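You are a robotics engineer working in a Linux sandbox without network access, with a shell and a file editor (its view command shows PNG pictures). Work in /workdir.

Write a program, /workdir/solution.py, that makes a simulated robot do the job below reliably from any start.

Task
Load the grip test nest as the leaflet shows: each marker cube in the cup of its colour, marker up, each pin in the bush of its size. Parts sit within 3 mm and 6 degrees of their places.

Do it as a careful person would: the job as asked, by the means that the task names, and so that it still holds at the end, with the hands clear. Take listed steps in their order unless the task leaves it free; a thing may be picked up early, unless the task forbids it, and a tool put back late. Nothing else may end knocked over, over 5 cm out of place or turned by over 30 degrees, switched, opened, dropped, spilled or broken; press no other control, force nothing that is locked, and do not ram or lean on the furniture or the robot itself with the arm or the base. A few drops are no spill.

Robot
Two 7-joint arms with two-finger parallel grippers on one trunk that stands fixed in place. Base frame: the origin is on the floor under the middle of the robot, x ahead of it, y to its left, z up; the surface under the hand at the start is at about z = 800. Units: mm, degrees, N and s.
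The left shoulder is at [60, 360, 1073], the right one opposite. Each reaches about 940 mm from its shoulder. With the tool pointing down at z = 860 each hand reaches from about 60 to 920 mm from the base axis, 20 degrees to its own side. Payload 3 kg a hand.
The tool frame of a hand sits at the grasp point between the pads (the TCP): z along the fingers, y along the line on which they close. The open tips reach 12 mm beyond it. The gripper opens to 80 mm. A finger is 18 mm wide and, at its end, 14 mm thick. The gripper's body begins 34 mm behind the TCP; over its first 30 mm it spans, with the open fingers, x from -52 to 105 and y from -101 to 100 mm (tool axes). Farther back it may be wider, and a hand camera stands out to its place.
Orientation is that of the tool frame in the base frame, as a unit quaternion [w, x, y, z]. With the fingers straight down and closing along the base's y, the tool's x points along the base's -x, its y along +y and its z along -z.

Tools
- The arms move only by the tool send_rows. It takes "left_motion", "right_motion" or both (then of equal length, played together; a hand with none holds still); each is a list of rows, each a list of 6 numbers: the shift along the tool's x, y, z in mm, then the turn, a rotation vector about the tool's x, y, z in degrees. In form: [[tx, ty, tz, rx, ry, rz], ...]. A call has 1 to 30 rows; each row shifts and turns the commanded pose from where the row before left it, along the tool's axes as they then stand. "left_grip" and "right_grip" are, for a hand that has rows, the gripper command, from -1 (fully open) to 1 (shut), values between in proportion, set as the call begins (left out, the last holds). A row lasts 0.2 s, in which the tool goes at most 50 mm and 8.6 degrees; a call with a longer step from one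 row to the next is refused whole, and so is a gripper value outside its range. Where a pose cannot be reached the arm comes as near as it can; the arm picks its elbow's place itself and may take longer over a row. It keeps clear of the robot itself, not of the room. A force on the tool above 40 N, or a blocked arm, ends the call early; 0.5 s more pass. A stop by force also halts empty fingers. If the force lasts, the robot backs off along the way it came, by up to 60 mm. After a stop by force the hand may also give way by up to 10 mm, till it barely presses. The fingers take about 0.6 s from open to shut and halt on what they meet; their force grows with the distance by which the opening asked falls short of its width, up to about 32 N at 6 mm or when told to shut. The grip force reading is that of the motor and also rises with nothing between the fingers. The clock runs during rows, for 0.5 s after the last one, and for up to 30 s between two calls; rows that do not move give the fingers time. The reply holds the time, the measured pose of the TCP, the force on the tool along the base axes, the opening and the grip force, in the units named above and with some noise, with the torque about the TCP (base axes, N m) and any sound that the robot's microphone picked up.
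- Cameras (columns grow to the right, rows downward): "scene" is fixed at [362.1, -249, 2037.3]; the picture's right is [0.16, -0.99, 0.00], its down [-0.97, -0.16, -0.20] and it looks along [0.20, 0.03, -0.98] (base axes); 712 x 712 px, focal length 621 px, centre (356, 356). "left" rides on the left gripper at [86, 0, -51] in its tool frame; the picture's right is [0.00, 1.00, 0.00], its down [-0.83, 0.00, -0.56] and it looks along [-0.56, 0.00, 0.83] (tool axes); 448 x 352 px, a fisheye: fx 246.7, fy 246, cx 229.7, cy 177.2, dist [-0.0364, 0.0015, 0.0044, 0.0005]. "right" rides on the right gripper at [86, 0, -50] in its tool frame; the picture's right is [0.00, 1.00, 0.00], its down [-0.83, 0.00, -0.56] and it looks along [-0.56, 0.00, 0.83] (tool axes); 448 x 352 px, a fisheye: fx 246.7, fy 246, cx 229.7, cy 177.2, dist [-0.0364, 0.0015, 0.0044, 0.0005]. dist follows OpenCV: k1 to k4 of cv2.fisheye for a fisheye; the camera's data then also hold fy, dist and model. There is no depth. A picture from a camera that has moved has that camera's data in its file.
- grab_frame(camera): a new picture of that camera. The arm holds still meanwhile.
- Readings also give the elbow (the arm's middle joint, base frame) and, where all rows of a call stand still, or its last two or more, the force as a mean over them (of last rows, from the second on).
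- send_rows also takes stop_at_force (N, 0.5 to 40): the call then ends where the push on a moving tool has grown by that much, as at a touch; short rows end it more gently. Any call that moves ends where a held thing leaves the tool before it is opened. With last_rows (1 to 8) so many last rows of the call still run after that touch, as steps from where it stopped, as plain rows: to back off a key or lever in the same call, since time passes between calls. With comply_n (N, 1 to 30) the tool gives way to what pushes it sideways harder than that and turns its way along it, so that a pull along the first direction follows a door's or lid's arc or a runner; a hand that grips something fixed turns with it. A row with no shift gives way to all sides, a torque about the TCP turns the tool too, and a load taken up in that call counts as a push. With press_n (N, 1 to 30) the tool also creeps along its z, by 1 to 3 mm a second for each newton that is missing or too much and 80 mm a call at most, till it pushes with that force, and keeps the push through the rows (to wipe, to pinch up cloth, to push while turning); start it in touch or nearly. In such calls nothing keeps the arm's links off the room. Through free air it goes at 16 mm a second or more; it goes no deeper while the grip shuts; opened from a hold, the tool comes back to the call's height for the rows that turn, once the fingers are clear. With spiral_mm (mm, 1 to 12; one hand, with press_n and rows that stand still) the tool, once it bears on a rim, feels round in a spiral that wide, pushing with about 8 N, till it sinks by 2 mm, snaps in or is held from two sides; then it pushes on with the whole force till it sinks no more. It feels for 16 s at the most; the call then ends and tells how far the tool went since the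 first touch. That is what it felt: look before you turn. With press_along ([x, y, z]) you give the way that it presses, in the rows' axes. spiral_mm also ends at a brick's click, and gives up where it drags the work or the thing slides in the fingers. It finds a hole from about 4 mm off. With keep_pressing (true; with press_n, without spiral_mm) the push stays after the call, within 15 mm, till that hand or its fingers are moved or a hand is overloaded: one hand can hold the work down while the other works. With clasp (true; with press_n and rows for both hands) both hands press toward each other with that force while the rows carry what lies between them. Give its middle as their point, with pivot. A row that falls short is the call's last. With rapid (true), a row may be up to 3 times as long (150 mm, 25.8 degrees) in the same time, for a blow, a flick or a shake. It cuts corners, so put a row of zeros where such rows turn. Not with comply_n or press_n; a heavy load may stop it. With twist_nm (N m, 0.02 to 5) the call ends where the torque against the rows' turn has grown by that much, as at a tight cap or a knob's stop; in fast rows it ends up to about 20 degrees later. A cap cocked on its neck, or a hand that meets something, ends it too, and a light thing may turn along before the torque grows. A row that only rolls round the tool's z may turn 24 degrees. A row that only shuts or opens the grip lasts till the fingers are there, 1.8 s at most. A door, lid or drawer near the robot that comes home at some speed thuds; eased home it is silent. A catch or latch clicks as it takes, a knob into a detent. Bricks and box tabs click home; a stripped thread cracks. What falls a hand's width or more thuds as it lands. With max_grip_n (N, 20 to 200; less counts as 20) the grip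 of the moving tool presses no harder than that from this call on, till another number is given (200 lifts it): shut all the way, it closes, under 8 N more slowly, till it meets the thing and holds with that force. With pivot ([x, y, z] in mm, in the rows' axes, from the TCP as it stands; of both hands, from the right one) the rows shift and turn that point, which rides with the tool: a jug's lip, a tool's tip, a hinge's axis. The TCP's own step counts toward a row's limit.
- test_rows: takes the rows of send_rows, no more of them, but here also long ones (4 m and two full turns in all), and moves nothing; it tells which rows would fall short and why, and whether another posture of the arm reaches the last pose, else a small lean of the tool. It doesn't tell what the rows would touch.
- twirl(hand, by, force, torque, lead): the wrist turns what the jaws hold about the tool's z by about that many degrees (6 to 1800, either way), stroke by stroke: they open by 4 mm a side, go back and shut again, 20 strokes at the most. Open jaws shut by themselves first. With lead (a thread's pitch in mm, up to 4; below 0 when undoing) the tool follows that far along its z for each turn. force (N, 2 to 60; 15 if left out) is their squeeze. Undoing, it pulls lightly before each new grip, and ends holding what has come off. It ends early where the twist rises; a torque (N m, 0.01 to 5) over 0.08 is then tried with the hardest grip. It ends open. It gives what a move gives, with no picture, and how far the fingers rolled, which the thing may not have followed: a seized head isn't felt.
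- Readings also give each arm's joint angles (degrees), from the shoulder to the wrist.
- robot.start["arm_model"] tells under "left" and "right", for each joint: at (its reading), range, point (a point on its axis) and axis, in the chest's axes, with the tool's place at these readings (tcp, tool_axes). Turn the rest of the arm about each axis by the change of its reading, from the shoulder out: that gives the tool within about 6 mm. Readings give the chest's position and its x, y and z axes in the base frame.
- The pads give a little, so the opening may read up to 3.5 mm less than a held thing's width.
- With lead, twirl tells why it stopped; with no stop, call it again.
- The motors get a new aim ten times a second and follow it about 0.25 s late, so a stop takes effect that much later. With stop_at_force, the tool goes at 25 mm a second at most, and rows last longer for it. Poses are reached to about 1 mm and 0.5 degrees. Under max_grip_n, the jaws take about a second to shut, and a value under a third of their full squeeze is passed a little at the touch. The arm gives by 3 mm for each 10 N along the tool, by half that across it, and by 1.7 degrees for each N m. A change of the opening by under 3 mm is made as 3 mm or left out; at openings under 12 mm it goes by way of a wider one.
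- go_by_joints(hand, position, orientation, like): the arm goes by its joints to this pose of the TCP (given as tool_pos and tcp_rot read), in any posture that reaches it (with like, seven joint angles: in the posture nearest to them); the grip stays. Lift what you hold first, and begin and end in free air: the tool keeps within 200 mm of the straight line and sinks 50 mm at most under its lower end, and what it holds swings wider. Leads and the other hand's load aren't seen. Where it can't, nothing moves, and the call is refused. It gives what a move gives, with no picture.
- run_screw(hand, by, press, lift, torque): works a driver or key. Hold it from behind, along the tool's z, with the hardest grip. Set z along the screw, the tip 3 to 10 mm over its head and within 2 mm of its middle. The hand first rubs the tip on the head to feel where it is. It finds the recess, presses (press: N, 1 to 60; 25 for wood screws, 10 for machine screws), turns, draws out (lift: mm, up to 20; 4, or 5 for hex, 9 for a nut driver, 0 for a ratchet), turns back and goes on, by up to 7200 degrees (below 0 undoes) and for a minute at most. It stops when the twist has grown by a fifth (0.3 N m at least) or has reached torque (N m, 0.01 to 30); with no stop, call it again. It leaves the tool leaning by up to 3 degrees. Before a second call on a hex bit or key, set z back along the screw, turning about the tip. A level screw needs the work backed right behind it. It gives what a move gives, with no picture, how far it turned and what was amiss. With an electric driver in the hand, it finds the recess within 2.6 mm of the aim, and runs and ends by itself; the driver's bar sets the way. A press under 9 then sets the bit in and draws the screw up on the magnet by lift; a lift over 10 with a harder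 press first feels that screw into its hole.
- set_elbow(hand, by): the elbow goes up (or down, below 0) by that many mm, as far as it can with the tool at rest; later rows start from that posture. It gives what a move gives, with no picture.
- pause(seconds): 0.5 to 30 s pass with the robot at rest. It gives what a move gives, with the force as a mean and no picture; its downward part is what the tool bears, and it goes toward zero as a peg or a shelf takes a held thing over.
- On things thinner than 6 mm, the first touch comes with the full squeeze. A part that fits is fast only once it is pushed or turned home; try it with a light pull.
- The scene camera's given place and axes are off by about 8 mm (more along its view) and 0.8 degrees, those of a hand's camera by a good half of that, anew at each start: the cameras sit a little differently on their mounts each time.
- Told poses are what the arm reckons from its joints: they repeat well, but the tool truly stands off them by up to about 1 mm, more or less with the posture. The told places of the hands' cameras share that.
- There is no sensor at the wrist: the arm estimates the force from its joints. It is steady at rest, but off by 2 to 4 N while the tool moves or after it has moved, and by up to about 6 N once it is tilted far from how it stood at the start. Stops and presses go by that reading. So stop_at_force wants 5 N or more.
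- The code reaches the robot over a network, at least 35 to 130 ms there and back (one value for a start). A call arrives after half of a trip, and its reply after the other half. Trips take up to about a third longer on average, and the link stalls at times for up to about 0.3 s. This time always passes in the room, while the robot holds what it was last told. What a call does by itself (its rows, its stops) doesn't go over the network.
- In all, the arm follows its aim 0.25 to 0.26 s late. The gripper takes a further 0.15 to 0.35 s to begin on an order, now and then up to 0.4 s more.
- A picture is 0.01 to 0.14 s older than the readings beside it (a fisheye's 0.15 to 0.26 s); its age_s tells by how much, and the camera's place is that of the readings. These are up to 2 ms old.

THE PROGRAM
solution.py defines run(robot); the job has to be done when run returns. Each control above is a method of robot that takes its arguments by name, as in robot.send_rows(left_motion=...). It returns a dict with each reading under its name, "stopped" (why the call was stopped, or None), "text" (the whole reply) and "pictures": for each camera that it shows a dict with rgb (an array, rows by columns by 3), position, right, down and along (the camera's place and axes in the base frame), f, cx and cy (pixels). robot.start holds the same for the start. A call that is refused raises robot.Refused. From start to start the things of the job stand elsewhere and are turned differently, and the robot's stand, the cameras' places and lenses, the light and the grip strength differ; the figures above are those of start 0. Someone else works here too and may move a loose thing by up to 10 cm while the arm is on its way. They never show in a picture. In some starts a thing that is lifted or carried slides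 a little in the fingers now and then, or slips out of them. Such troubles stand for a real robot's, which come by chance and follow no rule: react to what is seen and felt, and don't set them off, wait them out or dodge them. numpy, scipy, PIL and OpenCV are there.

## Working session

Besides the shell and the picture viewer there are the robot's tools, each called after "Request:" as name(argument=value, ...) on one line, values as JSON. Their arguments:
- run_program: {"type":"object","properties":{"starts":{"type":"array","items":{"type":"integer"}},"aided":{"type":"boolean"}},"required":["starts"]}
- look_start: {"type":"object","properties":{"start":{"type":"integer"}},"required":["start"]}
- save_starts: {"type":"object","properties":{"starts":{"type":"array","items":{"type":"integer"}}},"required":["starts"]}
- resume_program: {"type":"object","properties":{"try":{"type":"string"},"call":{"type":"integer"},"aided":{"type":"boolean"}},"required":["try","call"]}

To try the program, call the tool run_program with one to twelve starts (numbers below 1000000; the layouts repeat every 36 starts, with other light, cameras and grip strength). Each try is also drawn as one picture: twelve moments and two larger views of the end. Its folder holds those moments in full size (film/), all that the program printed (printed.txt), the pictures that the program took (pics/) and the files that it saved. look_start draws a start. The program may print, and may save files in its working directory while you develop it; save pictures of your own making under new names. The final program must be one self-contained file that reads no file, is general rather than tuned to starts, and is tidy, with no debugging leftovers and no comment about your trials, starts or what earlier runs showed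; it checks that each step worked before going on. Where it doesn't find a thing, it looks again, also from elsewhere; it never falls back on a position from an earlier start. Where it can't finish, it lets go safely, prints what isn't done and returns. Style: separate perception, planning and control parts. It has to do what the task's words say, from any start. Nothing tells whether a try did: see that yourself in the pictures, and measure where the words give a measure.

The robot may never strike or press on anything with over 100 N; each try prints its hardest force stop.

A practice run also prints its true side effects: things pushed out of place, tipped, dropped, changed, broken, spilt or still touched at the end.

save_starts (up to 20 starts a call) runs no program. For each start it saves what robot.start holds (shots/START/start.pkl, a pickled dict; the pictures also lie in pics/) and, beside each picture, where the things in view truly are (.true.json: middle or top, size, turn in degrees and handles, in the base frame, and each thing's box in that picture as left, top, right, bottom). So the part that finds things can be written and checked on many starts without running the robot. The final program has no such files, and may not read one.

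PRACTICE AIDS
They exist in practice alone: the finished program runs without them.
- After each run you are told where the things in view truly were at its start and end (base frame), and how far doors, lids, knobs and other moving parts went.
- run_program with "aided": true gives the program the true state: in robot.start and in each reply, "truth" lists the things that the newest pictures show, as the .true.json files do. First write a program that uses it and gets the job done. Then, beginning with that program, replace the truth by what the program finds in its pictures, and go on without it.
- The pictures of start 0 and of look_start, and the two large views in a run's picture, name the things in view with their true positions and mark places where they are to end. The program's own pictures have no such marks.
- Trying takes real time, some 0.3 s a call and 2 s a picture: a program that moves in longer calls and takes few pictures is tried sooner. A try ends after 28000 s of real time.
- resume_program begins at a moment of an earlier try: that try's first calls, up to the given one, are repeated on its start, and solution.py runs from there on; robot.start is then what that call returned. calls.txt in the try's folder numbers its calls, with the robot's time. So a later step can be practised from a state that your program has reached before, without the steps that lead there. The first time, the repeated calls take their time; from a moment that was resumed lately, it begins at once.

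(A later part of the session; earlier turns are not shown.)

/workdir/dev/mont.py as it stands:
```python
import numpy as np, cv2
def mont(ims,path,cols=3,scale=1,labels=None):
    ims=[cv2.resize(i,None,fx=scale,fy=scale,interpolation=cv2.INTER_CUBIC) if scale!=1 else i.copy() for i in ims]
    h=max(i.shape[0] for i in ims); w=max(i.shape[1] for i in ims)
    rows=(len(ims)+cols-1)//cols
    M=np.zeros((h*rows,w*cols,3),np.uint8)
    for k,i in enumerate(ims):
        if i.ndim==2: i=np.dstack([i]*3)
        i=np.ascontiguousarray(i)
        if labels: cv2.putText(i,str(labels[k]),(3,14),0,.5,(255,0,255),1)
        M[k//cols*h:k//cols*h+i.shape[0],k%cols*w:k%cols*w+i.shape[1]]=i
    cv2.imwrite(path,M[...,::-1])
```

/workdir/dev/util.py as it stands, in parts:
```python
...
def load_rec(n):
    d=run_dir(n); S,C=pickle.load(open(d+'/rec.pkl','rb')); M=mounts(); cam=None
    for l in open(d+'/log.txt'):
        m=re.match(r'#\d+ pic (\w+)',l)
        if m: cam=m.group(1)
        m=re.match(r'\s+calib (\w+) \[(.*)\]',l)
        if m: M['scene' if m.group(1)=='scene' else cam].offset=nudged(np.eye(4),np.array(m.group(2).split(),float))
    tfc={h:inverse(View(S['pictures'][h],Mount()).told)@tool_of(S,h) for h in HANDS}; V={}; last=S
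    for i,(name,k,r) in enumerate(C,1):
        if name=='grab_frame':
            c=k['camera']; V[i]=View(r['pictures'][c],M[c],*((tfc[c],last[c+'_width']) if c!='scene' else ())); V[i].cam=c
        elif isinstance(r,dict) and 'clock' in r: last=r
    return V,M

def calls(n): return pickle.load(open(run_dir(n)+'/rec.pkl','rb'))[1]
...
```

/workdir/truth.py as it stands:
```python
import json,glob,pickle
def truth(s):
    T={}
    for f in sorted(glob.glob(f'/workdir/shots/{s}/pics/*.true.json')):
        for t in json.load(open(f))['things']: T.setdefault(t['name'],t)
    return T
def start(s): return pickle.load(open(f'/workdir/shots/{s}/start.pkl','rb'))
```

View /workdir/v/a.png

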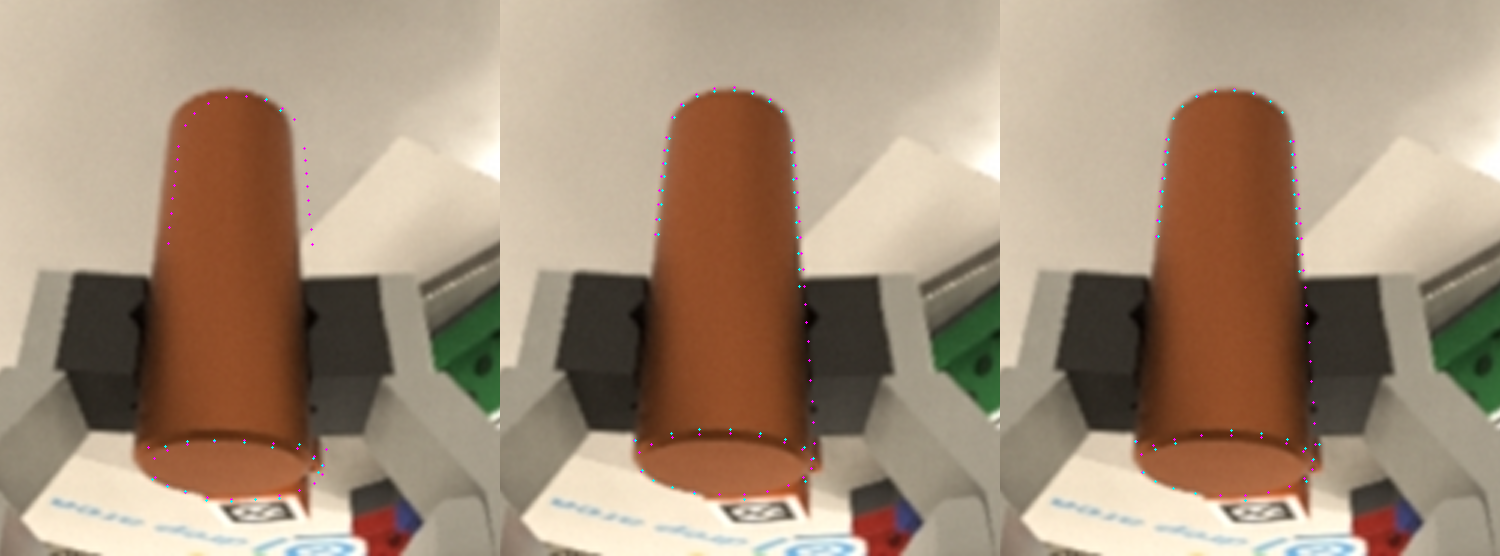

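```bash
cd /workdir && grep -n "PLAN brass" runs/021_start4/log.txt | head; n=$(grep -n "PLAN brass" runs/021_start4/log.txt | head -1 | cut -d: -f1); sed -n "$n,+95p" runs/021_start4/log.txt | grep -v "sight bench\|sight rack" | cut -c1-220
```

```text
1393:PLAN brass left cost 10.3 open 29 0.4s
1459:PLAN brass left cost 32.1 open 29 0.4s
1477:PLAN brass right cost 19.4 open 29 0.4s
PLAN brass left cost 10.3 open 29 0.4s
#976 1904s l 17 [839.7, 297.2, 920.6] [ 2.2  0.  -0. ] w 28.5 F [-0.8, -0.3, -0.7] q [ 6 55 -3 56  3 69  6] ['left_grip']  
#977 pic left
   sight pin block 1 [820.45 259.88 798.84] y-117.6 t0.1 m0.84 n99 d [ 1.08  0.18 -2.01 -0.01 -0.26  0.28] 0.1s
   sight brass 1 [840.05 296.9  835.85] y-117.6 t0.1 m0.83 n40 d [ 0.19 -0.17  0.95 -0.12  0.11 -0.  ] 0.0s
#978 1905s l 4 [839.5, 297.4, 905.7] [ 2.2 -0.1  0.1] w 28.5 F [-0.3, 0.0, 0.0] q [ 6 56 -3 57  3 68  6]   
#979 1910s l 18 [840.0, 297.4, 849.4] [ 2.2 -0.1  0.1] w 28.5 F [-0.5, -1.6, -0.4] q [ 6 60 -3 57  3 63  6] ['stop_at_force']  
#980 1912s l 6 [840.1, 297.3, 849.4] [ 2.2 -0.1  0.1] w 16.6 F [-0.3, -1.7, 0.1] q [ 6 60 -3 57  3 63  6] ['left_grip']  
#981 1913s l 5 [839.7, 297.5, 885.2] [ 2.2 -0.1  0. ] w 16.6 F [-1.1, -1.7, 0.3] q [ 6 57 -3 57  3 66  6]   
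PLACE brass seat=False cost 10.1 [ 500. -120.  830.] y-159.8 t0.0
#983 1918s l 22 [515.7, -105.4, 942.7] [-38.1  -0.2  -0.5] w 0.0 F [-0.1, -0.3, 0.9] q [ 35  26  12 103  -7  52  12]  stopped in row 20 (left hand): the held thing left the tool; 
SETBACK it slipped out of the fingers
#985 1923s l 20 [319.7, 619.9, 1119.6] [29.9 -0.1  0.1] w 0.0 F [-0.5, 0.4, -0.4] q [-12 -39 -28 144 -18  73   1]   
#986 1924s l 0 [320.1, 619.9, 1119.8] [29.8 -0.1  0.1] w 0.0 F [0.6, -0.6, 0.1] q [-18 -37 -23 144 -14  72  -2] ['hand', 'position', 'orientation', 'like']  
#987 pic scene
   sight nest 1 [ 675.8  -233.68  800.  ] y-104.6 t0.0 m0.89 n152 d [-0.6  -1.79 -0.    0.    0.    0.09] 0.1s
   sight pin block 1 [820.53 257.56 800.  ] y-118.0 t0.0 m0.85 n77 d [ 0.08 -2.33  1.16 -0.05  0.08 -0.35] 0.0s
#989 1928s r 15 [637.6, -210.9, 979.6] [-28.4   0.   -0. ] w 80.0 F [0.4, -0.7, -0.8] q [  6  14  10 114  -3  52  45] ['right_grip']  
#990 pic right
#992 1932s r 14 [650.5, -266.1, 979.8] [52.  -0.1 -0.1] w 80.0 F [0.3, -1.5, -0.8] q [ -6  15  16 114  -5  52 -40] ['right_grip']  
#993 pic right
   sight nest 2 [ 676.05 -233.02  800.26] y-104.7 t0.3 m0.88 n250 d [-0.35 -1.14  0.26 -0.07  0.27  0.04] 0.2s
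   sight blue 2 [ 651.65 -226.38  861.88] y-60.1 t0.6 m0.87 n139 d [-0.08 -0.19 -0.   -0.04 -0.05 -0.07] 0.3s
   marker blue same 0.83874965 0.83874965
   CHECK blue [0.52 0.85]
   sight nest 2 [ 676.05 -233.02  800.26] y-104.7 t0.3 m0.87 n250 d [ 0.    0.   -0.01  0.   -0.01 -0.  ] 0.2s
   sight yellow 2 [ 725.93 -183.3   845.57] y-75.1 t0.4 m0.92 n155 d [-0.17 -0.26  0.2  -0.15 -0.13 -0.28] 0.3s
   marker yellow same 0.6961334 0.6961334
   CHECK yellow [0.7  0.75]
   sight nest 2 [ 676.05 -233.02  800.26] y-104.7 t0.3 m0.87 n249 d [-0.   -0.    0.01  0.    0.   -0.  ] 0.2s
   sight red 2 [ 694.91 -300.49  845.78] y-105.0 t0.5 m0.91 n150 d [-0.09 -0.14  0.14 -0.29 -0.09 -0.09] 0.3s
   marker red same 0.8524593 0.8524593
   CHECK red [0.76 0.75]
   sight nest 2 [ 676.05 -233.    800.28] y-104.7 t0.3 m0.87 n251 d [-0.    0.02  0.02  0.    0.   -0.  ] 0.2s
   sight green 2 [ 608.77 -152.95  831.67] y-89.5 t0.7 m0.90 n133 d [ 0.49 -0.08 -0.56  0.5  -0.64  0.06] 0.2s
   marker green same 0.8877528 0.8877528
   CHECK green [1.21 0.98]
   sight nest 2 [ 676.06 -233.    800.27] y-104.7 t0.3 m0.87 n251 d [ 0.01 -0.   -0.01  0.    0.    0.  ] 0.2s
   sight orange 2 [ 576.19 -270.09  832.  ] y-134.7 t0.4 m0.79 n142 d [ 0.07 -0.01  0.08 -0.08  0.31  0.32] 0.2s
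   marker orange same 0.8142781 0.8142781
   CHECK orange [0.91 0.17]
   sight nest 2 [ 676.2  -232.98  800.  ] y-104.7 t0.0 m0.87 n249 d [ 0.14  0.02 -0.26  0.05 -0.26 -0.  ] 0.2s
   sight copper 2 [ 790.8  -201.05  838.  ] y-44.7 t180.0 m0.82 n75 d [ 0.09 -0.09 -0.01  0.   -0.    0.  ] 0.1s
   CHECK copper [0.33 0.  ]
   sight nest 2 [ 676.2  -232.99  800.01] y-104.7 t0.0 m0.87 n249 d [ 0. -0.  0. -0. -0. -0.] 0.2s
   sight steel 2 [ 775.34 -259.25  838.01] y165.3 t0.0 m0.83 n76 d [ 0.13  0.09  0.01  0.   -0.   -0.  ] 0.1s
   CHECK steel [0.3 0. ]
#995 1939s r 14 [319.4, -618.3, 1120.8] [-30.1   0.1   0.1] w 80.0 F [0.3, 1.5, -0.2] q [-36 -35  -8 144  -5  70 -10]   
#996 1940s r 0 [319.5, -619.9, 1120.1] [-30.1   0.1   0.1] w 80.0 F [-0.5, 1.1, 0.8] q [-19 -37 -22 144 -14  72  -2] ['hand', 'position', 'orientation', 'like']  
#997 pic scene
   sight nest 1 [ 675.79 -233.68  800.  ] y-104.6 t0.0 m0.87 n150 d [-0.4  -0.7  -0.01  0.   -0.    0.05] 0.1s
   sight pin block 1 [820.56 257.64 800.  ] y-117.9 t0.0 m0.87 n79 d [ 0.12 -2.24  1.16 -0.05  0.08 -0.35] 0.0s
   LEADS [[534.0, -96.0], [544.0, 7.0], [587.0, -13.0], [551.0, 72.0], [609.0, 55.0], [632.0, 117.0], [579.0, 136.0], [516.0, -105.0]]
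#999 1945s r 16 [496.8, -72.9, 959.0] [-30.6  -0.1  -0. ] w 80.0 F [0.6, -0.1, 0.7] q [  8   5  26 131  -3  44  66] ['right_grip']  
#1000 pic right
#1002 1949s r 11 [496.9, -117.4, 957.5] [29.1 -0.2  0.1] w 80.0 F [-0.4, -0.2, -1.3] q [  4   1  26 136  -1  43   0] ['right_grip']  
#1003 pic right
#1005 1952s r 11 [533.2, -137.9, 957.4] [89.4  0.  -0.2] w 80.0 F [0.4, 1.7, 0.4] q [  0   5  25 131  -3  45 -62] ['right_grip']  
#1006 pic right
   sight nest 3 [ 675.47 -233.84  800.01] y-104.7 t0.0 m0.90 n207 d [-0.73 -0.85  0.    0.   -0.   -0.01] 0.4s
   DISCOVER brass [534.13 -95.62 818.  ] 3 True [534.27 -95.63 808.16] y164.2 t89.9 m0.95 None 1.9s
PLAN brass left cost 32.1 open 29 0.4s
#1008 1959s r 19 [318.9, -619.2, 1119.5] [-30.   -0.1  -0.1] w 80.0 F [0.0, 0.0, -0.4] q [-43 -34  -2 144  -1  70 -14]   
#1009 1960s r 0 [319.9, -620.3, 1120.5] [-30.   -0.1  -0.1] w 80.0 F [1.3, -1.4, -2.1] q [-19 -37 -22 144 -14  72  -2] ['hand', 'position', 'orientation', 'like']  
#1011 1965s l 21 [536.0, -94.5, 916.7] [-105.5  -11.8    0.3] w 29.0 F [-0.1, -0.2, 0.3] q [ 36  27   6 106  12  42 -72] ['left_grip']  
#1012 pic left
   sight brass 1 [534.16 -97.7  807.49] y164.2 t89.9 m0.90 n56 d [-0.11 -2.07 -0.67  0.01 -0.   -0.02] 0.1s
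#1013 1967s l 5 [534.5, -97.8, 874.0] [-106.   -12.2   -0.2] w 29.0 F [-0.6, -0.5, 2.0] q [ 37  31   5 107  13  38 -74]   
#1014 1972s l 18 [534.9, -98.2, 818.7] [-106.   -12.2   -0.2] w 29.0 F [0.0, -1.8, 0.6] q [ 37  38   6 106  14  32 -76] ['stop_at_force']  
#1015 1974s l 6 [535.0, -98.1, 818.7] [-106.   -12.2   -0.2] w 16.1 F [0.6, -2.0, 0.3] q [ 37  38   6 106  14  32 -76] ['left_grip']  
#1016 1975s l 5 [534.1, -97.8, 854.4] [-105.9  -12.1   -0.1] w 16.1 F [0.0, 1.2, -1.1] q [ 37  33   6 106  13  35 -74]   
PLACE brass seat=False cost 27.0 [ 500.  -120.   808.5] y-70.0 t90.0
#1018 1981s l 22 [500.6, -120.0, 916.3] [ 19.7 -12.3   0. ] w 16.1 F [-0.5, -1.1, -0.5] q [ 78  30 -31 108   5  42  67]   
#1019 pic left
   held brass [2.7  0.07 9.85] d [ 0.28  0.07 -0.06  0.05 -0.    0.24] m0.70 n33 0.8s
#1020 1986s l 21 [501.2, -119.9, 828.3] [ 20.5 -12.    0.1] w 16.1 F [-0.3, -1.8, 0.2] q [ 74  39 -26 107   9  34  67] ['stop_at_force']  
#1021 1989s l 11 [501.3, -120.3, 818.8] [ 20.6 -12.1   0.1] w 16.1 F [-0.5, -2.0, 2.7] q [ 74  40 -26 107   9  33  67] ['stop_at_force'] stopped in row 8 (left hand): the force on the tool changed  
#1022 1990s l 4 [500.4, -119.6, 818.8] [ 20.5 -12.1   0.2] w 29.2 F [-0.2, -1.8, 1.1] q [ 74  40 -26 107   9  33  67] ['left_grip']  
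#1023 1992s l 7 [500.5, -120.1, 883.6] [ 20.5 -12.1   0.1] w 29.2 F [-0.1, 0.0, 0.9] q [ 76  33 -29 108   6  39  68]   
PLAN brass right cost 19.4 open 29 0.4s
#1025 1998s l 22 [319.6, 620.7, 1118.8] [30.   0.2 -0.1] w 29.2 F [0.2, -0.5, -0.5] q [ 28 -66 -52 140 -46  93  28]   
#1026 2000s l 0 [320.3, 620.1, 1120.1] [30.1  0.1 -0.3] w 29.2 F [0.7, -1.2, 2.0] q [-19 -37 -22 144 -14  72  -2] ['hand', 'position', 'orientation', 'like']  
#1028 2004s r 16 [485.8, -124.9, 923.7] [ 20.1 -22.    0.1] w 29.2 F [0.0, -1.2, -2.1] q [  9   0  17 153 -22   6  28] ['right_grip']  
#1029 pic right
   sight brass 1 [ 499.69 -118.97  807.86] y-69.6 t89.9 m0.79 n57 d [-0.31  1.03 -0.64 -0.04  0.1   0.37] 0.0s
#1030 2006s r 6 [486.6, -124.0, 873.7] [ 20.4 -22.   -0.3] w 29.2 F [2.0, -0.2, -0.7] q [ 15  10   5 148 -56   1  55]   
#1031 2011s r 18 [486.3, -123.6, 818.3] [ 20.2 -22.   -0.3] w 29.2 F [0.8, -0.7, -1.0] q [ 31  22 -13 136 -99  -5  99] ['stop_at_force']  
#1032 2013s r 6 [486.3, -123.6, 818.3] [ 20.2 -22.   -0.3] w 16.1 F [0.4, -0.6, -0.9] q [ 31  22 -13 136 -99  -5  99] ['right_grip']  
#1033 2014s r 5 [486.1, -123.9, 854.8] [ 20.2 -22.   -0.3] w 16.1 F [1.9, -0.9, -0.6] q [ 25  14  -6 145 -65  -2  65]   
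PLACE brass seat=False cost 12.4 [ 600. -440.  830.] y127.5 t0.0
#1035 2023s r 30 [589.2, -436.6, 928.9] [-162.6   66.7   -0.3] w 16.1 F [2.4, -2.8, -5.2] q [-102   76   75  133 -164   12 -101]   
```

```bash
cd /workdir && sed -n "1488,1525p" runs/021_start4/log.txt | grep -v "sight bench\|sight rack" | cut -c1-260; cd dev; cat > t_a.py <<'E'
from util import *
C=calls((21,4))
for n in range(1034,1046):
    name,k,r=C[n-1]
    print(n,name,(r['text'] if isinstance(r,dict) else r)[:700].replace('\n',' | ') if name!='grab_frame' else '')
E
timeout 200 python t_a.py
```

```text
#1035 2023s r 30 [589.2, -436.6, 928.9] [-162.6   66.7   -0.3] w 16.1 F [2.4, -2.8, -5.2] q [-102   76   75  133 -164   12 -101]   
#1036 2024s r 2 [591.0, -442.8, 918.6] [-160.2   68.2    0.1] w 16.1 F [2.7, -3.7, -3.9] q [-102   80   73  130 -163    8 -107]   
#1037 pic right
   held brass [-8.99  0.53 15.6 ] d [ 0.49  0.53  1.21 -0.04  0.   -0.09] m0.63 n24 0.8s
#1038 2027s r 16 [591.0, -443.2, 880.5] [-160.2   68.1    0.1] w 16.1 F [0.6, -3.1, -4.1] q [-103   90   68  129 -160    9 -121] ['stop_at_force'] stopped in row 11 (right hand): the arm was blocked; the com 
#1039 2029s r 3 [591.0, -443.4, 880.6] [-160.2   68.2   -0. ] w 16.1 F [0.7, -3.1, -4.2] q [-103   90   68  129 -160    9 -121]   
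SETBACK stopped in row 11 (right hand): the arm was blocked; the commanded pose is now the measured one
#1041 2035s r 30 [411.9, -559.3, 1038.1] [48.6 23.3  0.1] w 0.0 F [-1.0, 2.2, -0.8] q [-108   78  115  136  -72  120  -19]  stopped in row 26 (right hand): the held thing left the tool 
SETBACK it slipped out of the fingers
#1043 2038s r 14 [320.3, -619.7, 1119.6] [-30.    0.   -0.1] w 0.0 F [-0.2, -0.3, -1.5] q [-136   84  128  138  -57  110   39]   
#1044 2044s r 0 [319.6, -620.0, 1120.0] [-30.    0.   -0.1] w 0.0 F [-0.1, -0.2, 0.1] q [-19 -37 -22 144 -14  72  -2] ['hand', 'position', 'orientation', 'like']  
#1045 pic scene
   sight nest 1 [ 675.8  -233.72  800.  ] y-104.6 t0.0 m0.88 n151 d [ 0.33  0.12 -0.01 -0.   -0.    0.08] 0.1s
   sight pin block 1 [820.54 257.58 800.  ] y-118.0 t0.0 m0.86 n78 d [ 0.09 -2.3   1.16 -0.05  0.08 -0.36] 0.0s
   LEADS [[412.0, -559.0], [391.0, -589.0], [331.0, -651.0], [702.0, -619.0], [238.0, -461.0], [360.0, -606.0], [351.0, -634.0], [748.0, -625.0]]
#1047 2048s r 11 [411.7, -517.1, 957.0] [-89.7   0.    0.2] w 80.0 F [0.2, -0.4, 0.8] q [-22 -18  -3 156  -1  41  67] ['right_grip']  
#1048 pic right
#1050 2051s r 11 [375.4, -538.1, 958.3] [-29.5  -0.3   0.1] w 80.0 F [1.6, -0.6, 1.5] q [-16 -23 -15 161  -9  42   7] ['right_grip']  
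#1051 pic right
#1053 2054s r 11 [374.9, -581.4, 957.3] [30.5  0.  -0.4] w 80.0 F [-0.4, 1.1, -0.2] q [ -7 -20 -30 156 -14  43 -55] ['right_grip']  
#1054 pic right
   DISCOVER brass [ 411.9 -559.3  818. ] 3 False  None 11.8s
#1056 2071s r 20 [395.0, -546.4, 957.4] [-94.6  -0.4   0.1] w 80.0 F [-0.2, 0.7, -1.8] q [-24 -18  -5 157  -3  41  68] ['right_grip']  
#1057 pic right
#1059 2074s r 11 [355.4, -564.6, 957.1] [-34.6  -0.   -0.3] w 80.0 F [-1.1, 1.5, 1.3] q [-18 -24 -18 161 -11  42   7] ['right_grip']  
#1060 pic right
#1062 2077s r 11 [351.9, -607.2, 958.1] [25.3 -0.1 -0.2] w 80.0 F [-0.8, 2.2, -0.3] q [ -8 -22 -35 156 -18  43 -53] ['right_grip']  
#1063 pic right
   DISCOVER brass [ 390.92 -589.02  818.  ] 3 False  None 9.9s
#1065 2092s r 21 [344.2, -610.6, 958.0] [-107.    -0.2   -0.1] w 80.0 F [-0.4, 0.2, 1.6] q [-31 -20 -12 158  -6  41  70] ['right_grip']  
#1066 pic right
#1068 2095s r 11 [301.9, -619.5, 957.7] [-47.1  -0.2   0.1] w 80.0 F [1.1, -1.8, 1.0] q [-25 -26 -24 162 -15  43  11] ['right_grip']  
#1069 pic right
#1071 2099s r 11 [289.0, -660.4, 958.2] [13.1  0.1 -0.2] w 80.0 F [-0.1, 1.1, -0.1] q [-14 -24 -41 157 -23  45 -49] ['right_grip']  
#1072 pic right
   DISCOVER brass [ 331.19 -650.96  818.  ] 3 False  None 10.6s
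1034 test_rows every row is in reach
1035 send_rows clock: 2022.8 | left_tool_pos: [320.3, 620.2, 1119.9] | left_tcp_rot: [-0.001, -0.26, 0.966, 0.002] | left_ft_force: [0.7, -0.4, 0.3] | left_ft_torque: [-0.13, 0.13, -0.06] | left_width: 29.2 | left_gripper_force: 0.0 | left_joint angles: [-18.7, -37.2, -22.1, 143.8, -14.2, 71.8, -2.0] | left_elbow: [-73.0, 347.8, 1371.0] | right_tool_pos: [589.2, -436.6, 928.9] | right_tcp_rot: [-0.081, 0.826, 0.125, 0.544] | right_ft_force: [2.4, -2.8, -5.2] | right_ft_torque: [-0.26, -0.19, 0.46] | right_width: 16.1 | right_gripper_force: 24.1 | right_joint angles: [-102.1, 76.0, 74.9, 133.4, -164.0, 11.8, -101.3] | right_elbow: [71.8, -682.0, 1129.1] | right joints allow a turn about the tool's z of: [260.0, -100.0] | chest position: [0.2,
1036 send_rows clock: 2023.8 | left_tool_pos: [320.1, 620.1, 1120.2] | left_tcp_rot: [-0.001, -0.26, 0.966, 0.002] | left_ft_force: [-0.1, -1.3, -0.4] | left_ft_torque: [0.25, 0.18, -0.1] | left_width: 29.2 | left_gripper_force: 0.0 | left_joint angles: [-18.7, -37.2, -22.1, 143.8, -14.2, 71.8, -2.1] | left_elbow: [-73.0, 347.8, 1371.0] | right_tool_pos: [591.0, -442.8, 918.6] | right_tcp_rot: [-0.097, 0.816, 0.143, 0.552] | right_ft_force: [2.7, -3.7, -3.9] | right_ft_torque: [-0.28, -0.19, 0.55] | right_width: 16.1 | right_gripper_force: 24.1 | right_joint angles: [-101.8, 79.9, 72.9, 130.4, -163.4, 7.7, -107.1] | right_elbow: [72.9, -685.0, 1104.0] | right joints allow a turn about the tool's z of: [260.0, -100.0] | chest position: [0.2, 
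1037 grab_frame 
1038 send_rows clock: 2027.4 | left_tool_pos: [320.1, 620.1, 1120.2] | left_tcp_rot: [-0.001, -0.26, 0.966, 0.002] | left_ft_force: [-0.5, -1.3, -0.4] | left_ft_torque: [0.19, 0.3, -0.05] | left_width: 29.2 | left_gripper_force: 0.0 | left_joint angles: [-18.7, -37.2, -22.1, 143.8, -14.2, 71.8, -2.1] | left_elbow: [-73.0, 347.8, 1371.0] | right_tool_pos: [591.0, -443.2, 880.5] | right_tcp_rot: [-0.097, 0.816, 0.143, 0.551] | right_ft_force: [0.6, -3.1, -4.1] | right_ft_torque: [-0.21, -0.16, 0.32] | right_width: 16.1 | right_gripper_force: 23.8 | right_joint angles: [-103.1, 89.5, 68.4, 129.4, -159.7, 9.3, -121.3] | right_elbow: [63.0, -684.9, 1045.1] | right joints allow a turn about the tool's z of: [260.0, -90.0] | the right forearm leant
1039 send_rows clock: 2028.7 | left_tool_pos: [320.1, 620.1, 1120.2] | left_tcp_rot: [-0.001, -0.26, 0.966, 0.002] | left_ft_force: [-0.6, -1.4, -0.5] | left_mean force: [-0.52, -1.46, -0.41] | left_ft_torque: [0.22, 0.3, -0.06] | left_width: 29.2 | left_gripper_force: 0.1 | left_joint angles: [-18.7, -37.2, -22.1, 143.8, -14.2, 71.7, -2.1] | left_elbow: [-73.0, 347.8, 1371.0] | right_tool_pos: [591.0, -443.4, 880.6] | right_tcp_rot: [-0.096, 0.816, 0.142, 0.552] | right_ft_force: [0.7, -3.1, -4.2] | right_mean force: [0.62, -3.15, -4.15] | right_ft_torque: [-0.22, -0.18, 0.31] | right_width: 16.1 | right_gripper_force: 23.9 | right_joint angles: [-103.1, 89.5, 68.4, 129.4, -159.7, 9.4, -121.2] | right_elbow: [63.0, -685.1, 1046.1] | right joi
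1040 test_rows every row is in reach
1041 send_rows clock: 2034.6 | left_tool_pos: [320.0, 619.9, 1120.3] | left_tcp_rot: [-0.001, -0.26, 0.966, 0.002] | left_ft_force: [-0.4, -0.7, 0.0] | left_ft_torque: [0.03, 0.13, 0.11] | left_width: 29.2 | left_gripper_force: 0.1 | left_joint angles: [-18.7, -37.2, -22.1, 143.8, -14.2, 71.7, -2.1] | left_elbow: [-73.0, 347.8, 1371.0] | right_tool_pos: [411.9, -559.3, 1038.1] | right_tcp_rot: [-0.184, -0.403, 0.893, -0.084] | right_ft_force: [-1.0, 2.2, -0.8] | right_ft_torque: [-0.24, -0.14, 0.08] | right_width: 0.0 | right_gripper_force: 17.6 | right_joint angles: [-108.3, 78.2, 114.8, 135.7, -71.5, 120.2, -19.3] | right_elbow: [36.1, -670.9, 1170.9] | right joints allow a turn about the tool's z of: [160.0, -190.0] | chest position: [-0.
1042 test_rows every row is in reach
1043 send_rows clock: 2038.2 | left_tool_pos: [320.2, 620.1, 1120.2] | left_tcp_rot: [-0.001, -0.26, 0.966, 0.002] | left_ft_force: [-1.2, 0.0, 0.9] | left_ft_torque: [-0.07, -0.04, -0.09] | left_width: 29.2 | left_gripper_force: 0.1 | left_joint angles: [-18.7, -37.2, -22.1, 143.8, -14.2, 71.7, -2.1] | left_elbow: [-73.0, 347.8, 1371.0] | right_tool_pos: [320.3, -619.7, 1119.6] | right_tcp_rot: [0.0, 0.259, 0.966, 0.001] | right_ft_force: [-0.2, -0.3, -1.5] | right_ft_torque: [0.01, 0.04, -0.03] | right_width: 0.0 | right_gripper_force: 17.1 | right_joint angles: [-136.5, 84.3, 127.8, 137.7, -56.6, 109.7, 39.1] | right_elbow: [-119.0, -620.0, 1154.9] | right joints allow a turn about the tool's z of: [100.0, -250.0] | chest position: [0.2, 
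1044 go_by_joints clock: 2043.8 | left_tool_pos: [320.0, 620.0, 1120.2] | left_tcp_rot: [-0.001, -0.26, 0.966, 0.002] | left_ft_force: [-1.3, -0.7, 0.8] | left_ft_torque: [0.05, 0.09, 0.14] | left_width: 29.2 | left_gripper_force: 0.1 | left_joint angles: [-18.7, -37.2, -22.1, 143.8, -14.2, 71.8, -2.1] | left_elbow: [-73.0, 347.8, 1371.0] | right_tool_pos: [319.6, -620.0, 1120.0] | right_tcp_rot: [0.0, 0.259, 0.966, 0.001] | right_ft_force: [-0.1, -0.2, 0.1] | right_ft_torque: [0.06, 0.05, 0.02] | right_width: 0.0 | right_gripper_force: 17.6 | right_joint angles: [-18.7, -37.2, -22.2, 143.8, -13.8, 71.9, -2.4] | right_elbow: [-73.0, -348.0, 1371.0] | chest position: [0.1, -0.3, 1073.2] | chest axes: [[1.0, 0.0, 0.0], [0.0, 1.0, 0.0001], [0.0, -
1045 grab_frame 
```

```bash
cd /workdir/dev; cat > t_a.py <<'E'
from util import *
C=calls((21,4))
print(C[1037][2]['text'][690:])
print(C[1037][2]['stopped'])
print(C[1040][2]['text'][690:])
E
timeout 200 python t_a.py; cd ..; grep -l "leant\|blocked" runs/*/log.txt; ls runs/021_start4 runs/021_start4/film | head -40; tail -20 runs/021_start4/printed.txt
```

```text
earm leant on something, up to 15 N
chest position: [0.2, -0.2, 1073.2]
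chest axes: [[1.0, 0.0, 0.0], [0.0, 1.0, 0.0], [0.0, 0.0, 1.0]]
stops so far: 1
stopped in row 11 (right hand): the arm was blocked; the commanded pose is now the measured one
stopped in row 11 (right hand): the arm was blocked; the commanded pose is now the measured one
tion: [-0.0, -0.3, 1073.2]
chest axes: [[1.0, 0.0, 0.0002], [0.0, 1.0, 0.0001], [-0.0002, -0.0001, 1.0]]
heard: thud, thud
stops so far: 1
stopped in row 26 (right hand): the held thing left the tool; the commanded pose is now the measured one
runs/021_start17/log.txt
runs/021_start4/log.txt
runs/021_start4:
calls.txt
film
film.png
log.txt
pics
printed.txt
rec.pkl
solution.py

runs/021_start4/film:
00_0s.png
01_136s.png
02_308s.png
03_676s.png
04_857s.png
05_1218s.png
06_1362s.png
07_1595s.png
08_1811s.png
09_2044s.png
10_2398s.png
11_2648s.png
  File "solution.py", line 2056, in look_round
    self.arms[hand].travel(vantage, self.world, opening=80.0)
    ~~~~~~~~~~~~~~~~~~~~~~^^^^^^^^^^^^^^^^^^^^^^^^^^^^^^^^^^^
  File "solution.py", line 2377, in _faulty
    return _travel(self, goal, world, opening, onward)
  File "solution.py", line 1925, in travel
    return self.follow(path, 30.0 if self.part else 45.0, opening)
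           ~~~~~~~~~~~^^^^^^^^^^^^^^^^^^^^^^^^^^^^^^^^^^^^^^^^^^^^
  File "solution.py", line 1896, in follow
    stopped = self.send(rows, opening, **options)
  File "solution.py", line 1883, in send
    reply = self.call("send_rows", **options)
  File "solution.py", line 1867, in call
    return getattr(self.robot, control)(**arguments)
           ~~~~~~~^^^^^^^^^^^^^^^^^^^^^
  File "solution.py", line 2382, in _capped
    if len(s.calls) > 1300: raise RuntimeError('too long')
                            ^^^^^^^^^^^^^^^^^^^^^^^^^^^^^^
RuntimeError: too long
```

```bash
cd /workdir; n=$(grep -n "fell short" runs/021_start17/log.txt | head -1 | cut -d: -f1); sed -n "$((n-22)),+42p" runs/021_start17/log.txt | grep -v "sight bench\|sight rack\|sight pin b" | cut -c1-240; grep -n "leant\|blocked" runs/021_start17/log.txt | cut -c1-300
```

```text
#97 158s r 13 [319.7, -619.2, 1120.7] [-30.    0.1   0.3] w 79.9 F [2.7, 0.4, -0.7] q [-32 -35 -11 144  -7  70  -8]   
#98 159s r 0 [320.1, -620.0, 1120.0] [-29.9   0.1  -0.1] w 79.9 F [0.8, 1.9, -1.5] q [-19 -37 -22 144 -14  72  -3] ['hand', 'position', 'orientation', 'like']  
#99 pic scene
   sight nest 1 [ 637.99 -334.19  800.01] y-75.8 t0.0 m0.98 n354 d [-0.41  0.42  0.34  0.16 -0.08  0.09] 0.2s
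   LEADS [[631.0, -152.0], [542.0, -3.0], [626.0, -91.0], [658.0, -267.0], [627.0, -339.0], [647.0, -700.0], [736.0, -695.0], [694.0, -707.0]]
#101 164s r 16 [599.9, -125.2, 956.9] [-40.   -0.1  -0. ] w 79.9 F [-0.3, -0.8, -1.1] q [  7  15  17 117  -6  48  68] ['right_grip']  
#102 pic right
#104 167s r 11 [591.0, -166.3, 958.4] [19.7 -0.1  0.1] w 79.9 F [2.7, 1.5, -1.3] q [ -2  12  22 122  -6  47   5] ['right_grip']  
#105 pic right
#107 170s r 11 [623.9, -193.6, 956.4] [80.4  0.2  0. ] w 79.9 F [0.6, 0.2, -2.9] q [ -9  16  27 117 -10  49 -57] ['right_grip']  
#108 pic right
   marker yellow CHANGED 0.06747973 None
   DISCOVER yellow [ 631.21 -151.75  818.  ] 3 True [ 631.33 -150.13  818.74] y2.1 t179.9 m0.95 None 2.7s
PLAN yellow left cost 35.3 open 50 4.6s
#110 182s r 18 [318.6, -619.4, 1120.3] [-30.1   0.4  -0.1] w 79.9 F [2.2, 0.9, -0.7] q [-46 -34   1 144   0  71 -15]   
#111 183s r 0 [320.0, -620.0, 1119.6] [-30.1  -0.3   0.1] w 79.9 F [-0.4, 1.2, -0.8] q [-19 -37 -22 144 -14  72  -2] ['hand', 'position', 'orientation', 'like']  
#113 188s l 22 [624.4, -144.6, 927.1] [-88.4 -33.1  -0.1] w 50.2 F [0.1, 1.3, -0.4] q [ 35  38   5  92  40  35 -80] ['left_grip']  
#114 189s l 3 [624.8, -144.3, 927.2] [-88.4 -33.   -0.2] w 50.2 F [0.0, 1.3, -0.4] q [ 35  38   5  92  40  35 -80]   
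SETBACK the left arm fell short of its aim
#116 194s l 22 [322.1, 621.0, 1117.8] [29.7  0.4  0.1] w 50.2 F [0.5, -0.1, 1.9] q [-17 -37 -23 143 -14  72  -2]   
#117 pic scene
   sight nest 1 [ 637.99 -334.19  800.01] y-75.8 t0.0 m0.98 n354 d [-0.41  0.41  0.34  0.16 -0.08  0.1 ] 0.2s
PLAN yellow right cost 37.1 open 50 5.2s
#119 207s r 30 [633.2, -155.8, 924.4] [179.  -32.5  -0. ] w 49.8 F [2.0, -0.3, 1.2] q [  40   44  -32   79   27   96 -176] ['right_grip']  
#120 208s r 2 [638.0, -148.7, 923.7] [-177.7  -33.4   -0. ] w 49.8 F [1.0, -0.9, 1.3] q [  39   46  -31   75   26   98 -177] ['right_grip']  
#121 pic right
   sight yellow 1 [ 631.31 -149.14  819.02] y2.0 t179.9 m0.90 n54 d [-0.03  0.99  0.28 -0.06 -0.1  -0.08] 0.1s
   marker yellow same None None
#122 209s r 5 [640.1, -148.5, 885.4] [-177.9  -32.8   -0.1] w 49.8 F [1.1, -1.7, -0.6] q [  39   50  -32   76   28   94 -178]   
#123 214s r 18 [640.6, -148.5, 830.1] [-177.9  -32.8   -0.1] w 49.8 F [1.5, -1.4, -0.2] q [  39   54  -30   76   30   90 -179] ['stop_at_force']  
#124 216s r 6 [640.5, -148.4, 830.0] [-177.8  -32.8    0. ] w 37.3 F [0.5, -0.6, 1.3] q [  38   54  -30   76   30   90 -179] ['right_grip']  
#125 217s r 5 [640.4, -148.7, 866.3] [-177.8  -32.8    0. ] w 37.3 F [-0.1, -2.4, -0.3] q [  39   51  -30   76   28   92 -178]   
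PLACE yellow seat=False cost 32.1 [ 700. -540.  819.] y100.0 t90.0
#127 224s r 30 [683.8, -440.6, 936.5] [-8.3 32.7 -0.1] w 37.3 F [1.9, 0.3, -0.4] q [ 26  62 -61  66  41 109 -20]   
#128 227s r 12 [700.2, -550.7, 925.4] [-80.   57.3   0. ] w 37.3 F [1.2, 1.6, -3.0] q [ -7  66 -46  56  76 120  38]   
#129 pic right
213:#140 251s r 18 [702.8, -529.7, 844.7] [98.7 54.8  1.3] w 50.5 F [0.1, -3.0, 0.3] q [ 44  59 -56 110 -22  26 -72] ['stop_at_force'] stopped in row 17 (right hand): the arm was blocked (forearm 
```

```bash
cd /workdir; cat > dev/t_q.py <<'E'
import re,glob,numpy as np
rows=[]
for f in sorted(glob.glob('/workdir/runs/0*/log.txt')):
    if int(f.split('/')[3][:3])<10: continue
    for l in open(f):
        m=re.match(r'#(\d+) \d+s ([lr]) (\d+) \[(.*?)\] \[(.*?)\] w .* q \[(.*?)\]',l)
        if m:
            p=np.array(m.group(4).split(','),float); a=np.array(m.group(5).split(),float); q=np.array(m.group(6).split(),float)
            rows.append((f.split('/')[3],int(m.group(1)),m.group(2),p,a,q))
print(len(rows))
last=None
for r in rows:
    q=r[5]
    if q[5]<15 or abs(q[4])>140 or abs(q[0])>85 or abs(q[2])>75:
        if last and last[0]==r[0] and r[1]-last[1]<4: last=r; continue
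        print(r[0],r[1],r[2],r[3].round(),r[4].round(),q.astype(int)); last=r
E
python dev/t_q.py; sed -n 1,196p src/a_geometry.py | grep -n "def tool_rotation" -A14
```

```text
8016
010_start105 141 l [761. 235. 927.] [-27. -32.   0.] [  5  30   7 110  29  11 -43]
010_start107 40 r [ 676. -284.  931.] [ 17. -33.   0.] [  6  18   6 129  45   2 -51]
011_start13 95 r [ 652. -557.  923.] [160.  55.   0.] [ -45   22   25  119 -164   14  -24]
011_start13 179 r [ 593. -140.  871.] [  4. -20.   0.] [ 14  19   5 132 -38  12  51]
011_start13 722 r [ 320. -619. 1121.] [-30.  -0.   0.] [-154   64  130  140  -44   91   26]
011_start9 296 l [542.  16. 920.] [-33. -22.   0.] [ 33  14   2 133  -5  11   6]
011_start9 323 l [474.  23. 848.] [ -5. -30.   0.] [ 47  19 -11 134 -84  12 113]
011_start9 456 l [494.  27. 852.] [120.  69.   0.] [ 60  23 -28 141 147  57  20]
013_start13 426 l [499. -56. 844.] [-72. -22.  -0.] [ 37  26   9 126  36  10 -62]
013_start2 168 r [ 671. -518.  924.] [160.  55.   0.] [ -77   38   61  123 -142   28  -63]
013_start2 234 r [ 711. -518.  924.] [170.  55.  -0.] [  0  27 -12 108 159  11  24]
013_start2 825 l [731. 343. 921.] [-170.   30.    0.] [  -4   25    3  118  -38    9 -135]
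013_start2 842 l [ 447. -165.  924.] [ 20. -22.  -0.] [103  38 -50 108  10  43  74]
013_start2 852 l [ 459. -180.  916.] [ 20. -22.  -0.] [100  41 -48 103  10  43  73]
013_start21 466 r [ 686. -560.  926.] [  0. -30.   0.] [-39  24  22 123  12   6 -33]
013_start21 526 r [ 587. -570.  912.] [-20. -20.   0.] [ -1  13 -19 137  18  12 -16]
013_start21 578 r [ 522. -241.  926.] [ 10. -28.  -0.] [-14   0  19 153 -55  -3  50]
013_start21 610 l [ 682. -260.  928.] [114.  62.  -0.] [23 66 42 67 44  0 93]
013_start21 670 r [ 546. -554.  920.] [-20. -22.  -0.] [  5   6 -24 146  18   6 -16]
013_start21 679 r [ 573. -513.  854.] [140.  68.   0.] [  20   22  -28  141 -143   47   -4]
013_start21 687 r [ 583. -519.  844.] [-19. -12.   0.] [  6  21 -20 135  22  14 -14]
013_start21 738 l [554. -53. 856.] [119.  61.   1.] [ 39  29  -2 119 142  33  22]
013_start21 804 r [560.   0. 920.] [ 35. -22.  -0.] [ 21  18  13 128 -14  12  10]
013_start21 828 l [569. -10. 846.] [-51. -22.   0.] [ 26  29  11 124  11   6 -27]
013_start21 890 r [560. -60. 920.] [ 30. -22.  -0.] [ 51  14 -18 134  17  11 -12]
016_start0 118 l [734. 106. 873.] [-46. -30.  -0.] [  6  38  16 106  22  11 -49]
016_start10 151 l [ 458. -170.  882.] [101.  60.  -1.] [-11  69  69 126  16 -25  95]
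016_start10 163 r [ 463. -183.  899.] [ 25. -12.   0.] [ 19  -2   5 157   1  14  -2]
016_start10 231 l [807.  56. 818.] [-37. -30.  -0.] [ 11  57  14  81  -3  14 -18]
016_start10 249 r [ 460. -184.  899.] [ 21. -12.   0.] [ 25  -3  -2 157  -2  14   4]
017_start2 341 r [ 506. -145.  924.] [ 20. -22.   0.] [  9   1  14 151 -16   6  19]
017_start21 153 r [ 682. -257.  862.] [ 17. -20.  -1.] [-10  28  17 123 -17  12   3]
017_start21 197 r [ 745. -245.  951.] [ 30. -32.  -0.] [-30  32  39 115 -18  12 -14]
017_start21 241 r [ 704. -167.  871.] [ 33. -22.  -0.] [  0  32  16 115  -3  13 -18]
017_start21 248 r [ 554. -119.  855.] [-180.   68.    0.] [  13   21   19  140 -141   55  -19]
017_start21 256 r [ 561. -121.  843.] [ 23. -12.   0.] [ 11  21  12 134 -18  14  17]
017_start21 402 r [ 736. -408.  954.] [-67.   0.   0.] [-137  -49  118   92   46   68   38]
017_start21 930 r [ 359. -237. 1040.] [22.  0.  0.] [-122   47  145  158  -27   66   23]
017_start21 1084 r [ 358. -238. 1038.] [22. -0.  0.] [-121   48  145  159  -28   66   23]
017_start7 181 r [ 467. -127.  920.] [ 30. -22.   0.] [ 25  -2   5 157   1   3  -1]
017_start7 265 l [620.  16. 893.] [-16. -22.  -0.] [ 38  26  -7 119 -13  14  29]
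018_start21 153 r [ 682. -257.  862.] [ 17. -20.  -1.] [-10  28  17 123 -17  12   3]
018_start21 197 r [ 745. -245.  951.] [ 30. -32.  -0.] [-30  32  39 115 -18  12 -14]
018_start21 474 r [ 358. -239. 1040.] [22.  0.  0.] [-122   47  146  158  -27   66   23]
018_start21 762 r [ 531. -479.  924.] [170.  45.   0.] [ 13   3 -25 139 164   8  16]
018_start21 783 r [ 518. -470.  924.] [171.  45.  -0.] [-94 -33  91 150 134  26  72]
018_start21 870 r [ 634. -183.  829.] [-144.   55.    0.] [ 12  28   4 124 144  29  18]
019_start21 153 r [ 682. -257.  862.] [ 17. -20.  -1.] [-10  28  17 123 -17  12   3]
019_start21 197 r [ 745. -245.  951.] [ 30. -32.  -0.] [-30  32  39 115 -18  12 -14]
020_start14 73 r [ 500. -160.  905.] [ 20. -28.  -0.] [ 22   6  -9 148 -71  -4  65]
020_start14 95 r [ 672. -332.  936.] [ 69. -45.  -0.] [-77  66  76 121 -33  34 -60]
020_start14 140 r [ 548. -448.  830.] [-50. -33.   0.] [ 53  36 -64 144 -60  -9 111]
020_start14 224 r [ 530. -117.  885.] [ -6. -33.  -0.] [ 42  13 -18 138 -83  12 110]
020_start14 236 r [ 491. -162.  924.] [ 20. -32.   0.] [123  37 -85 148 103  22 -68]
020_start14 256 l [ 494. -152.  923.] [-70. -33.   0.] [ 33  26  20 120  31   6 -52]
020_start14 327 r [ 631. -133.  923.] [ 37. -33.  -0.] [ -9  20  32 133  16  -2 -35]
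020_start14 341 r [ 500. -159.  924.] [ 20. -28.   0.] [ 10   1   6 153 -49  -2  45]
020_start14 359 r [ 482. -420.  928.] [-20. -28.  -0.] [-143   12  123  157  -83   10   79]
020_start14 376 r [ 589. -286.  861.] [-50. -45.   0.] [ 80  39 -65 138 -40  13 113]
020_start14 466 l [ 454. -165.  884.] [-46. -33.   0.] [ 19  33  30 115 -84  13  74]
020_start14 481 r [ 480. -160.  924.] [ 20. -28.   0.] [-36  -4  57 159 -23  -6  26]
020_start22 113 r [ 485. -245.  923.] [-70. -33.   0.] [-62 -13  86 146 -31  42 119]
020_start22 148 l [ 319.  619. 1122.] [30. -0. -0.] [-150   69  128  140  -47   96   30]
020_start22 198 l [ 403. -203.  922.] [-47. -34.   0.] [ 68  24 -13 123 -31   1  41]
020_start22 217 l [454. -86. 865.] [ 40. -33.  -0.] [ 89  33 -36 115 -20  44 113]
020_start22 288 r [ 460. -180.  924.] [ 20. -28.  -0.] [ -5  -6  26 164 -16  -7  18]
020_start22 374 r [ 554. -190.  923.] [ 24. -33.  -0.] [-20  13  51 141  77 -12 -77]
020_start22 400 l [ 461. -169.  837.] [79. 56.  1.] [  0  54  55 112  64  11  48]
020_start22 468 r [ 460. -160.  918.] [-80.  -0.   0.] [-55 -14  84 146  22  38  91]
020_start22 516 r [ 428. -459.  923.] [-72. -33.  -0.] [-66 -32  66 168  -9  14  80]
020_start22 530 r [ 432. -538.  924.] [-20. -33.   0.] [ 37 -13 -55 169  34 -18 -37]
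020_start22 549 r [ 431. -536.  923.] [-20. -33.  -0.] [ 30 -12 -50 170  27 -17 -31]
020_start22 582 r [ 531. -557.  924.] [-20. -33.  -0.] [-55   6  34 154  10 -12 -12]
020_start3 40 r [ 717. -566.  891.] [-173.   54.   -0.] [-42  35  28 106 120  11  32]
020_start3 59 r [ 714. -565.  886.] [  7. -28.   0.] [-30  31  14 114  23  11 -48]
020_start3 75 r [ 481. -181.  903.] [ 20. -28.   0.] [ 15   4  -5 149 -87  -5  78]
020_start3 95 r [ 623. -361.  937.] [ 74. -44.   0.] [-87  64  79 128 -30  37 -67]
020_start3 143 r [ 472. -183.  925.] [ 20. -33.  -0.] [ -82   49   92  154 -108   38   75]
020_start3 166 r [ 387. -549. 1081.] [23. -6.  0.] [-152   55  129  148  -39   72  -21]
020_start3 194 r [ 492. -183.  924.] [ 20. -33.  -0.] [  46    6  -17  135  152   -8 -144]
020_start3 215 r [ 322. -622. 1119.] [-30.   0.  -0.] [  89   43 -143  142   25   76  -39]
020_start3 257 l [ 531. -207.  885.] [-42. -33.  -0.] [ 29  40  19 101 -60  13  54]
020_start3 289 l [ 478. -171.  923.] [-70. -33.   0.] [ 32  26  22 120  21   5 -42]
020_start3 351 r [428. -69. 923.] [-56. -33.   0.] [-47 -52  96 138  26  48  84]
020_start3 382 r [ 480. -181.  923.] [-70. -28.  -0.] [-60 -45  94 142  25  45  83]
020_start3 398 r [ 459. -501.  927.] [-20. -28.   0.] [-17  -8   8 165  38  -7 -29]
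020_start3 424 r [ 450. -497.  924.] [160.  45.  -0.] [  23  -12  -48  153 -163   11  -26]
020_start3 434 r [ 534. -336.  938.] [ 43. -45.  -0.] [  80  -18  -78  150   83   13 -125]
020_start3 494 r [ 461. -502.  929.] [-20. -28.   0.] [-24  -9   0 167 -18  -6  14]
020_start3 520 r [ 453. -499.  924.] [159.  45.  -0.] [  24  -11  -49  153 -162   11  -26]
021_start17 143 r [ 321. -619. 1122.] [-30.   0.   0.] [  87   46 -141  142   27   78  -40]
021_start17 163 r [ 692. -537.  921.] [160.  40.  -0.] [-18  26  -7 115 -89  -5 -92]
021_start17 288 r [ 419. -274.  926.] [165.  64.   0.] [-44 -72 107 159 164   7 113]
021_start17 330 r [ 592. -541.  924.] [ -0. -28.  -0.] [-58  13  41 141  22   3 -41]
021_start17 342 r [ 529. -301.  861.] [-151.   61.   -1.] [-16  10  17 151 146  42   9]
021_start17 455 r [ 593. -535.  924.] [-40. -33.  -0.] [  3  12 -27 136 -67   5  84]
021_start17 552 r [ 321. -619. 1123.] [-30.   0.   0.] [-150   68  128  139  -47   96   30]
021_start26 66 r [ 662. -256.  926.] [-153.   62.    0.] [  1  16   7 127 145  28  21]
021_start26 117 l [732. -99. 923.] [121.  55.   0.] [20 48 21 83 78  9 76]
021_start26 312 r [472. -93. 923.] [-51. -33.  -0.] [-54 -52  98 138  29  41  73]
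021_start26 386 r [ 548. -140.  884.] [ 63. -28.   0.] [ -8  15  34 139  55  11 -92]
021_start4 64 r [ 639. -238.  927.] [-152.   62.    0.] [ 10  14   0 131 148  30  21]
021_start4 105 r [369. 116. 922.] [-24. -33.   0.] [-48 -44 109 125  13  40  82]
021_start4 129 r [428. 180. 926.] [ 67. -33.  -0.] [ 31  24  24 126  -7   0 -10]
021_start4 143 r [ 571. -439.  924.] [  0. -28.   0.] [ -6   5   4 147  49   1 -51]
021_start4 192 r [439. -72. 884.] [-13. -33.  -0.] [-59 -27 102 152 -26   5  87]
021_start4 204 r [ 571. -441.  924.] [ -0. -28.  -0.] [-46   6  41 150  24  -2 -31]
021_start4 302 r [ 496. -114.  866.] [-39. -33.  -0.] [ 95  24 -59 141 -33  22 109]
021_start4 317 r [ 554. -438.  924.] [-21. -33.  -0.] [  96  -11 -114  143  -98   10   95]
021_start4 350 r [ 560. -440.  927.] [-80.   0.  -0.] [ 125   -8 -134  135   -9   39   77]
021_start4 714 r [ 592. -436.  924.] [-20. -28.  -0.] [ 47  12 -49 146  24   0  -3]
021_start4 756 r [ 602. -192.  849.] [104.   0.  12.] [ 22  21  -5 132   3  14 -88]
021_start4 799 r [ 552. -443.  924.] [ 20. -33.   0.] [  20    3  -26  145   82   14 -103]
021_start4 812 r [ 598. -152.  926.] [ -0. -30.   0.] [ 54  14 -36 137 -34   4  55]
021_start4 863 r [ 556. -250.  944.] [ 37. -26.  25.] [-20   1  27 144 -86  10  58]
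021_start4 903 r [ 587. -440.  920.] [ -0. -22.  -0.] [-34   7  25 145   4   7 -14]
021_start4 1028 r [ 486. -125.  924.] [ 20. -22.   0.] [  9   0  17 153 -22   6  28]
021_start4 1227 r [ 320. -619. 1119.] [-30.  -0.  -0.] [-87 -43  35 144  24  75 -37]
102:def tool_rotation(yaw, pitch=0.0, roll=0.0):
103-    """Fingers down at no pitch and roll; a pitch above 0 raises the camera's side."""
104-    return turn(Z, yaw) @ TOOL_DOWN @ turn(Y, pitch) @ turn(X, roll)
105-
106-
107-def tool_angles(rotation):
108-    """Yaw, pitch and roll as tool_rotation takes them."""
109-    yaw, pitch, roll = Rotation.from_matrix(rotation @ TOOL_DOWN).as_euler("ZYX", degrees=True)
110-    return np.array([yaw, pitch, -roll])
111-
112-
113-class Boxes:
114-    """A solid, or several, as a set of oriented boxes."""
115-
116-    def __init__(self, frames=(), halves=()):
```

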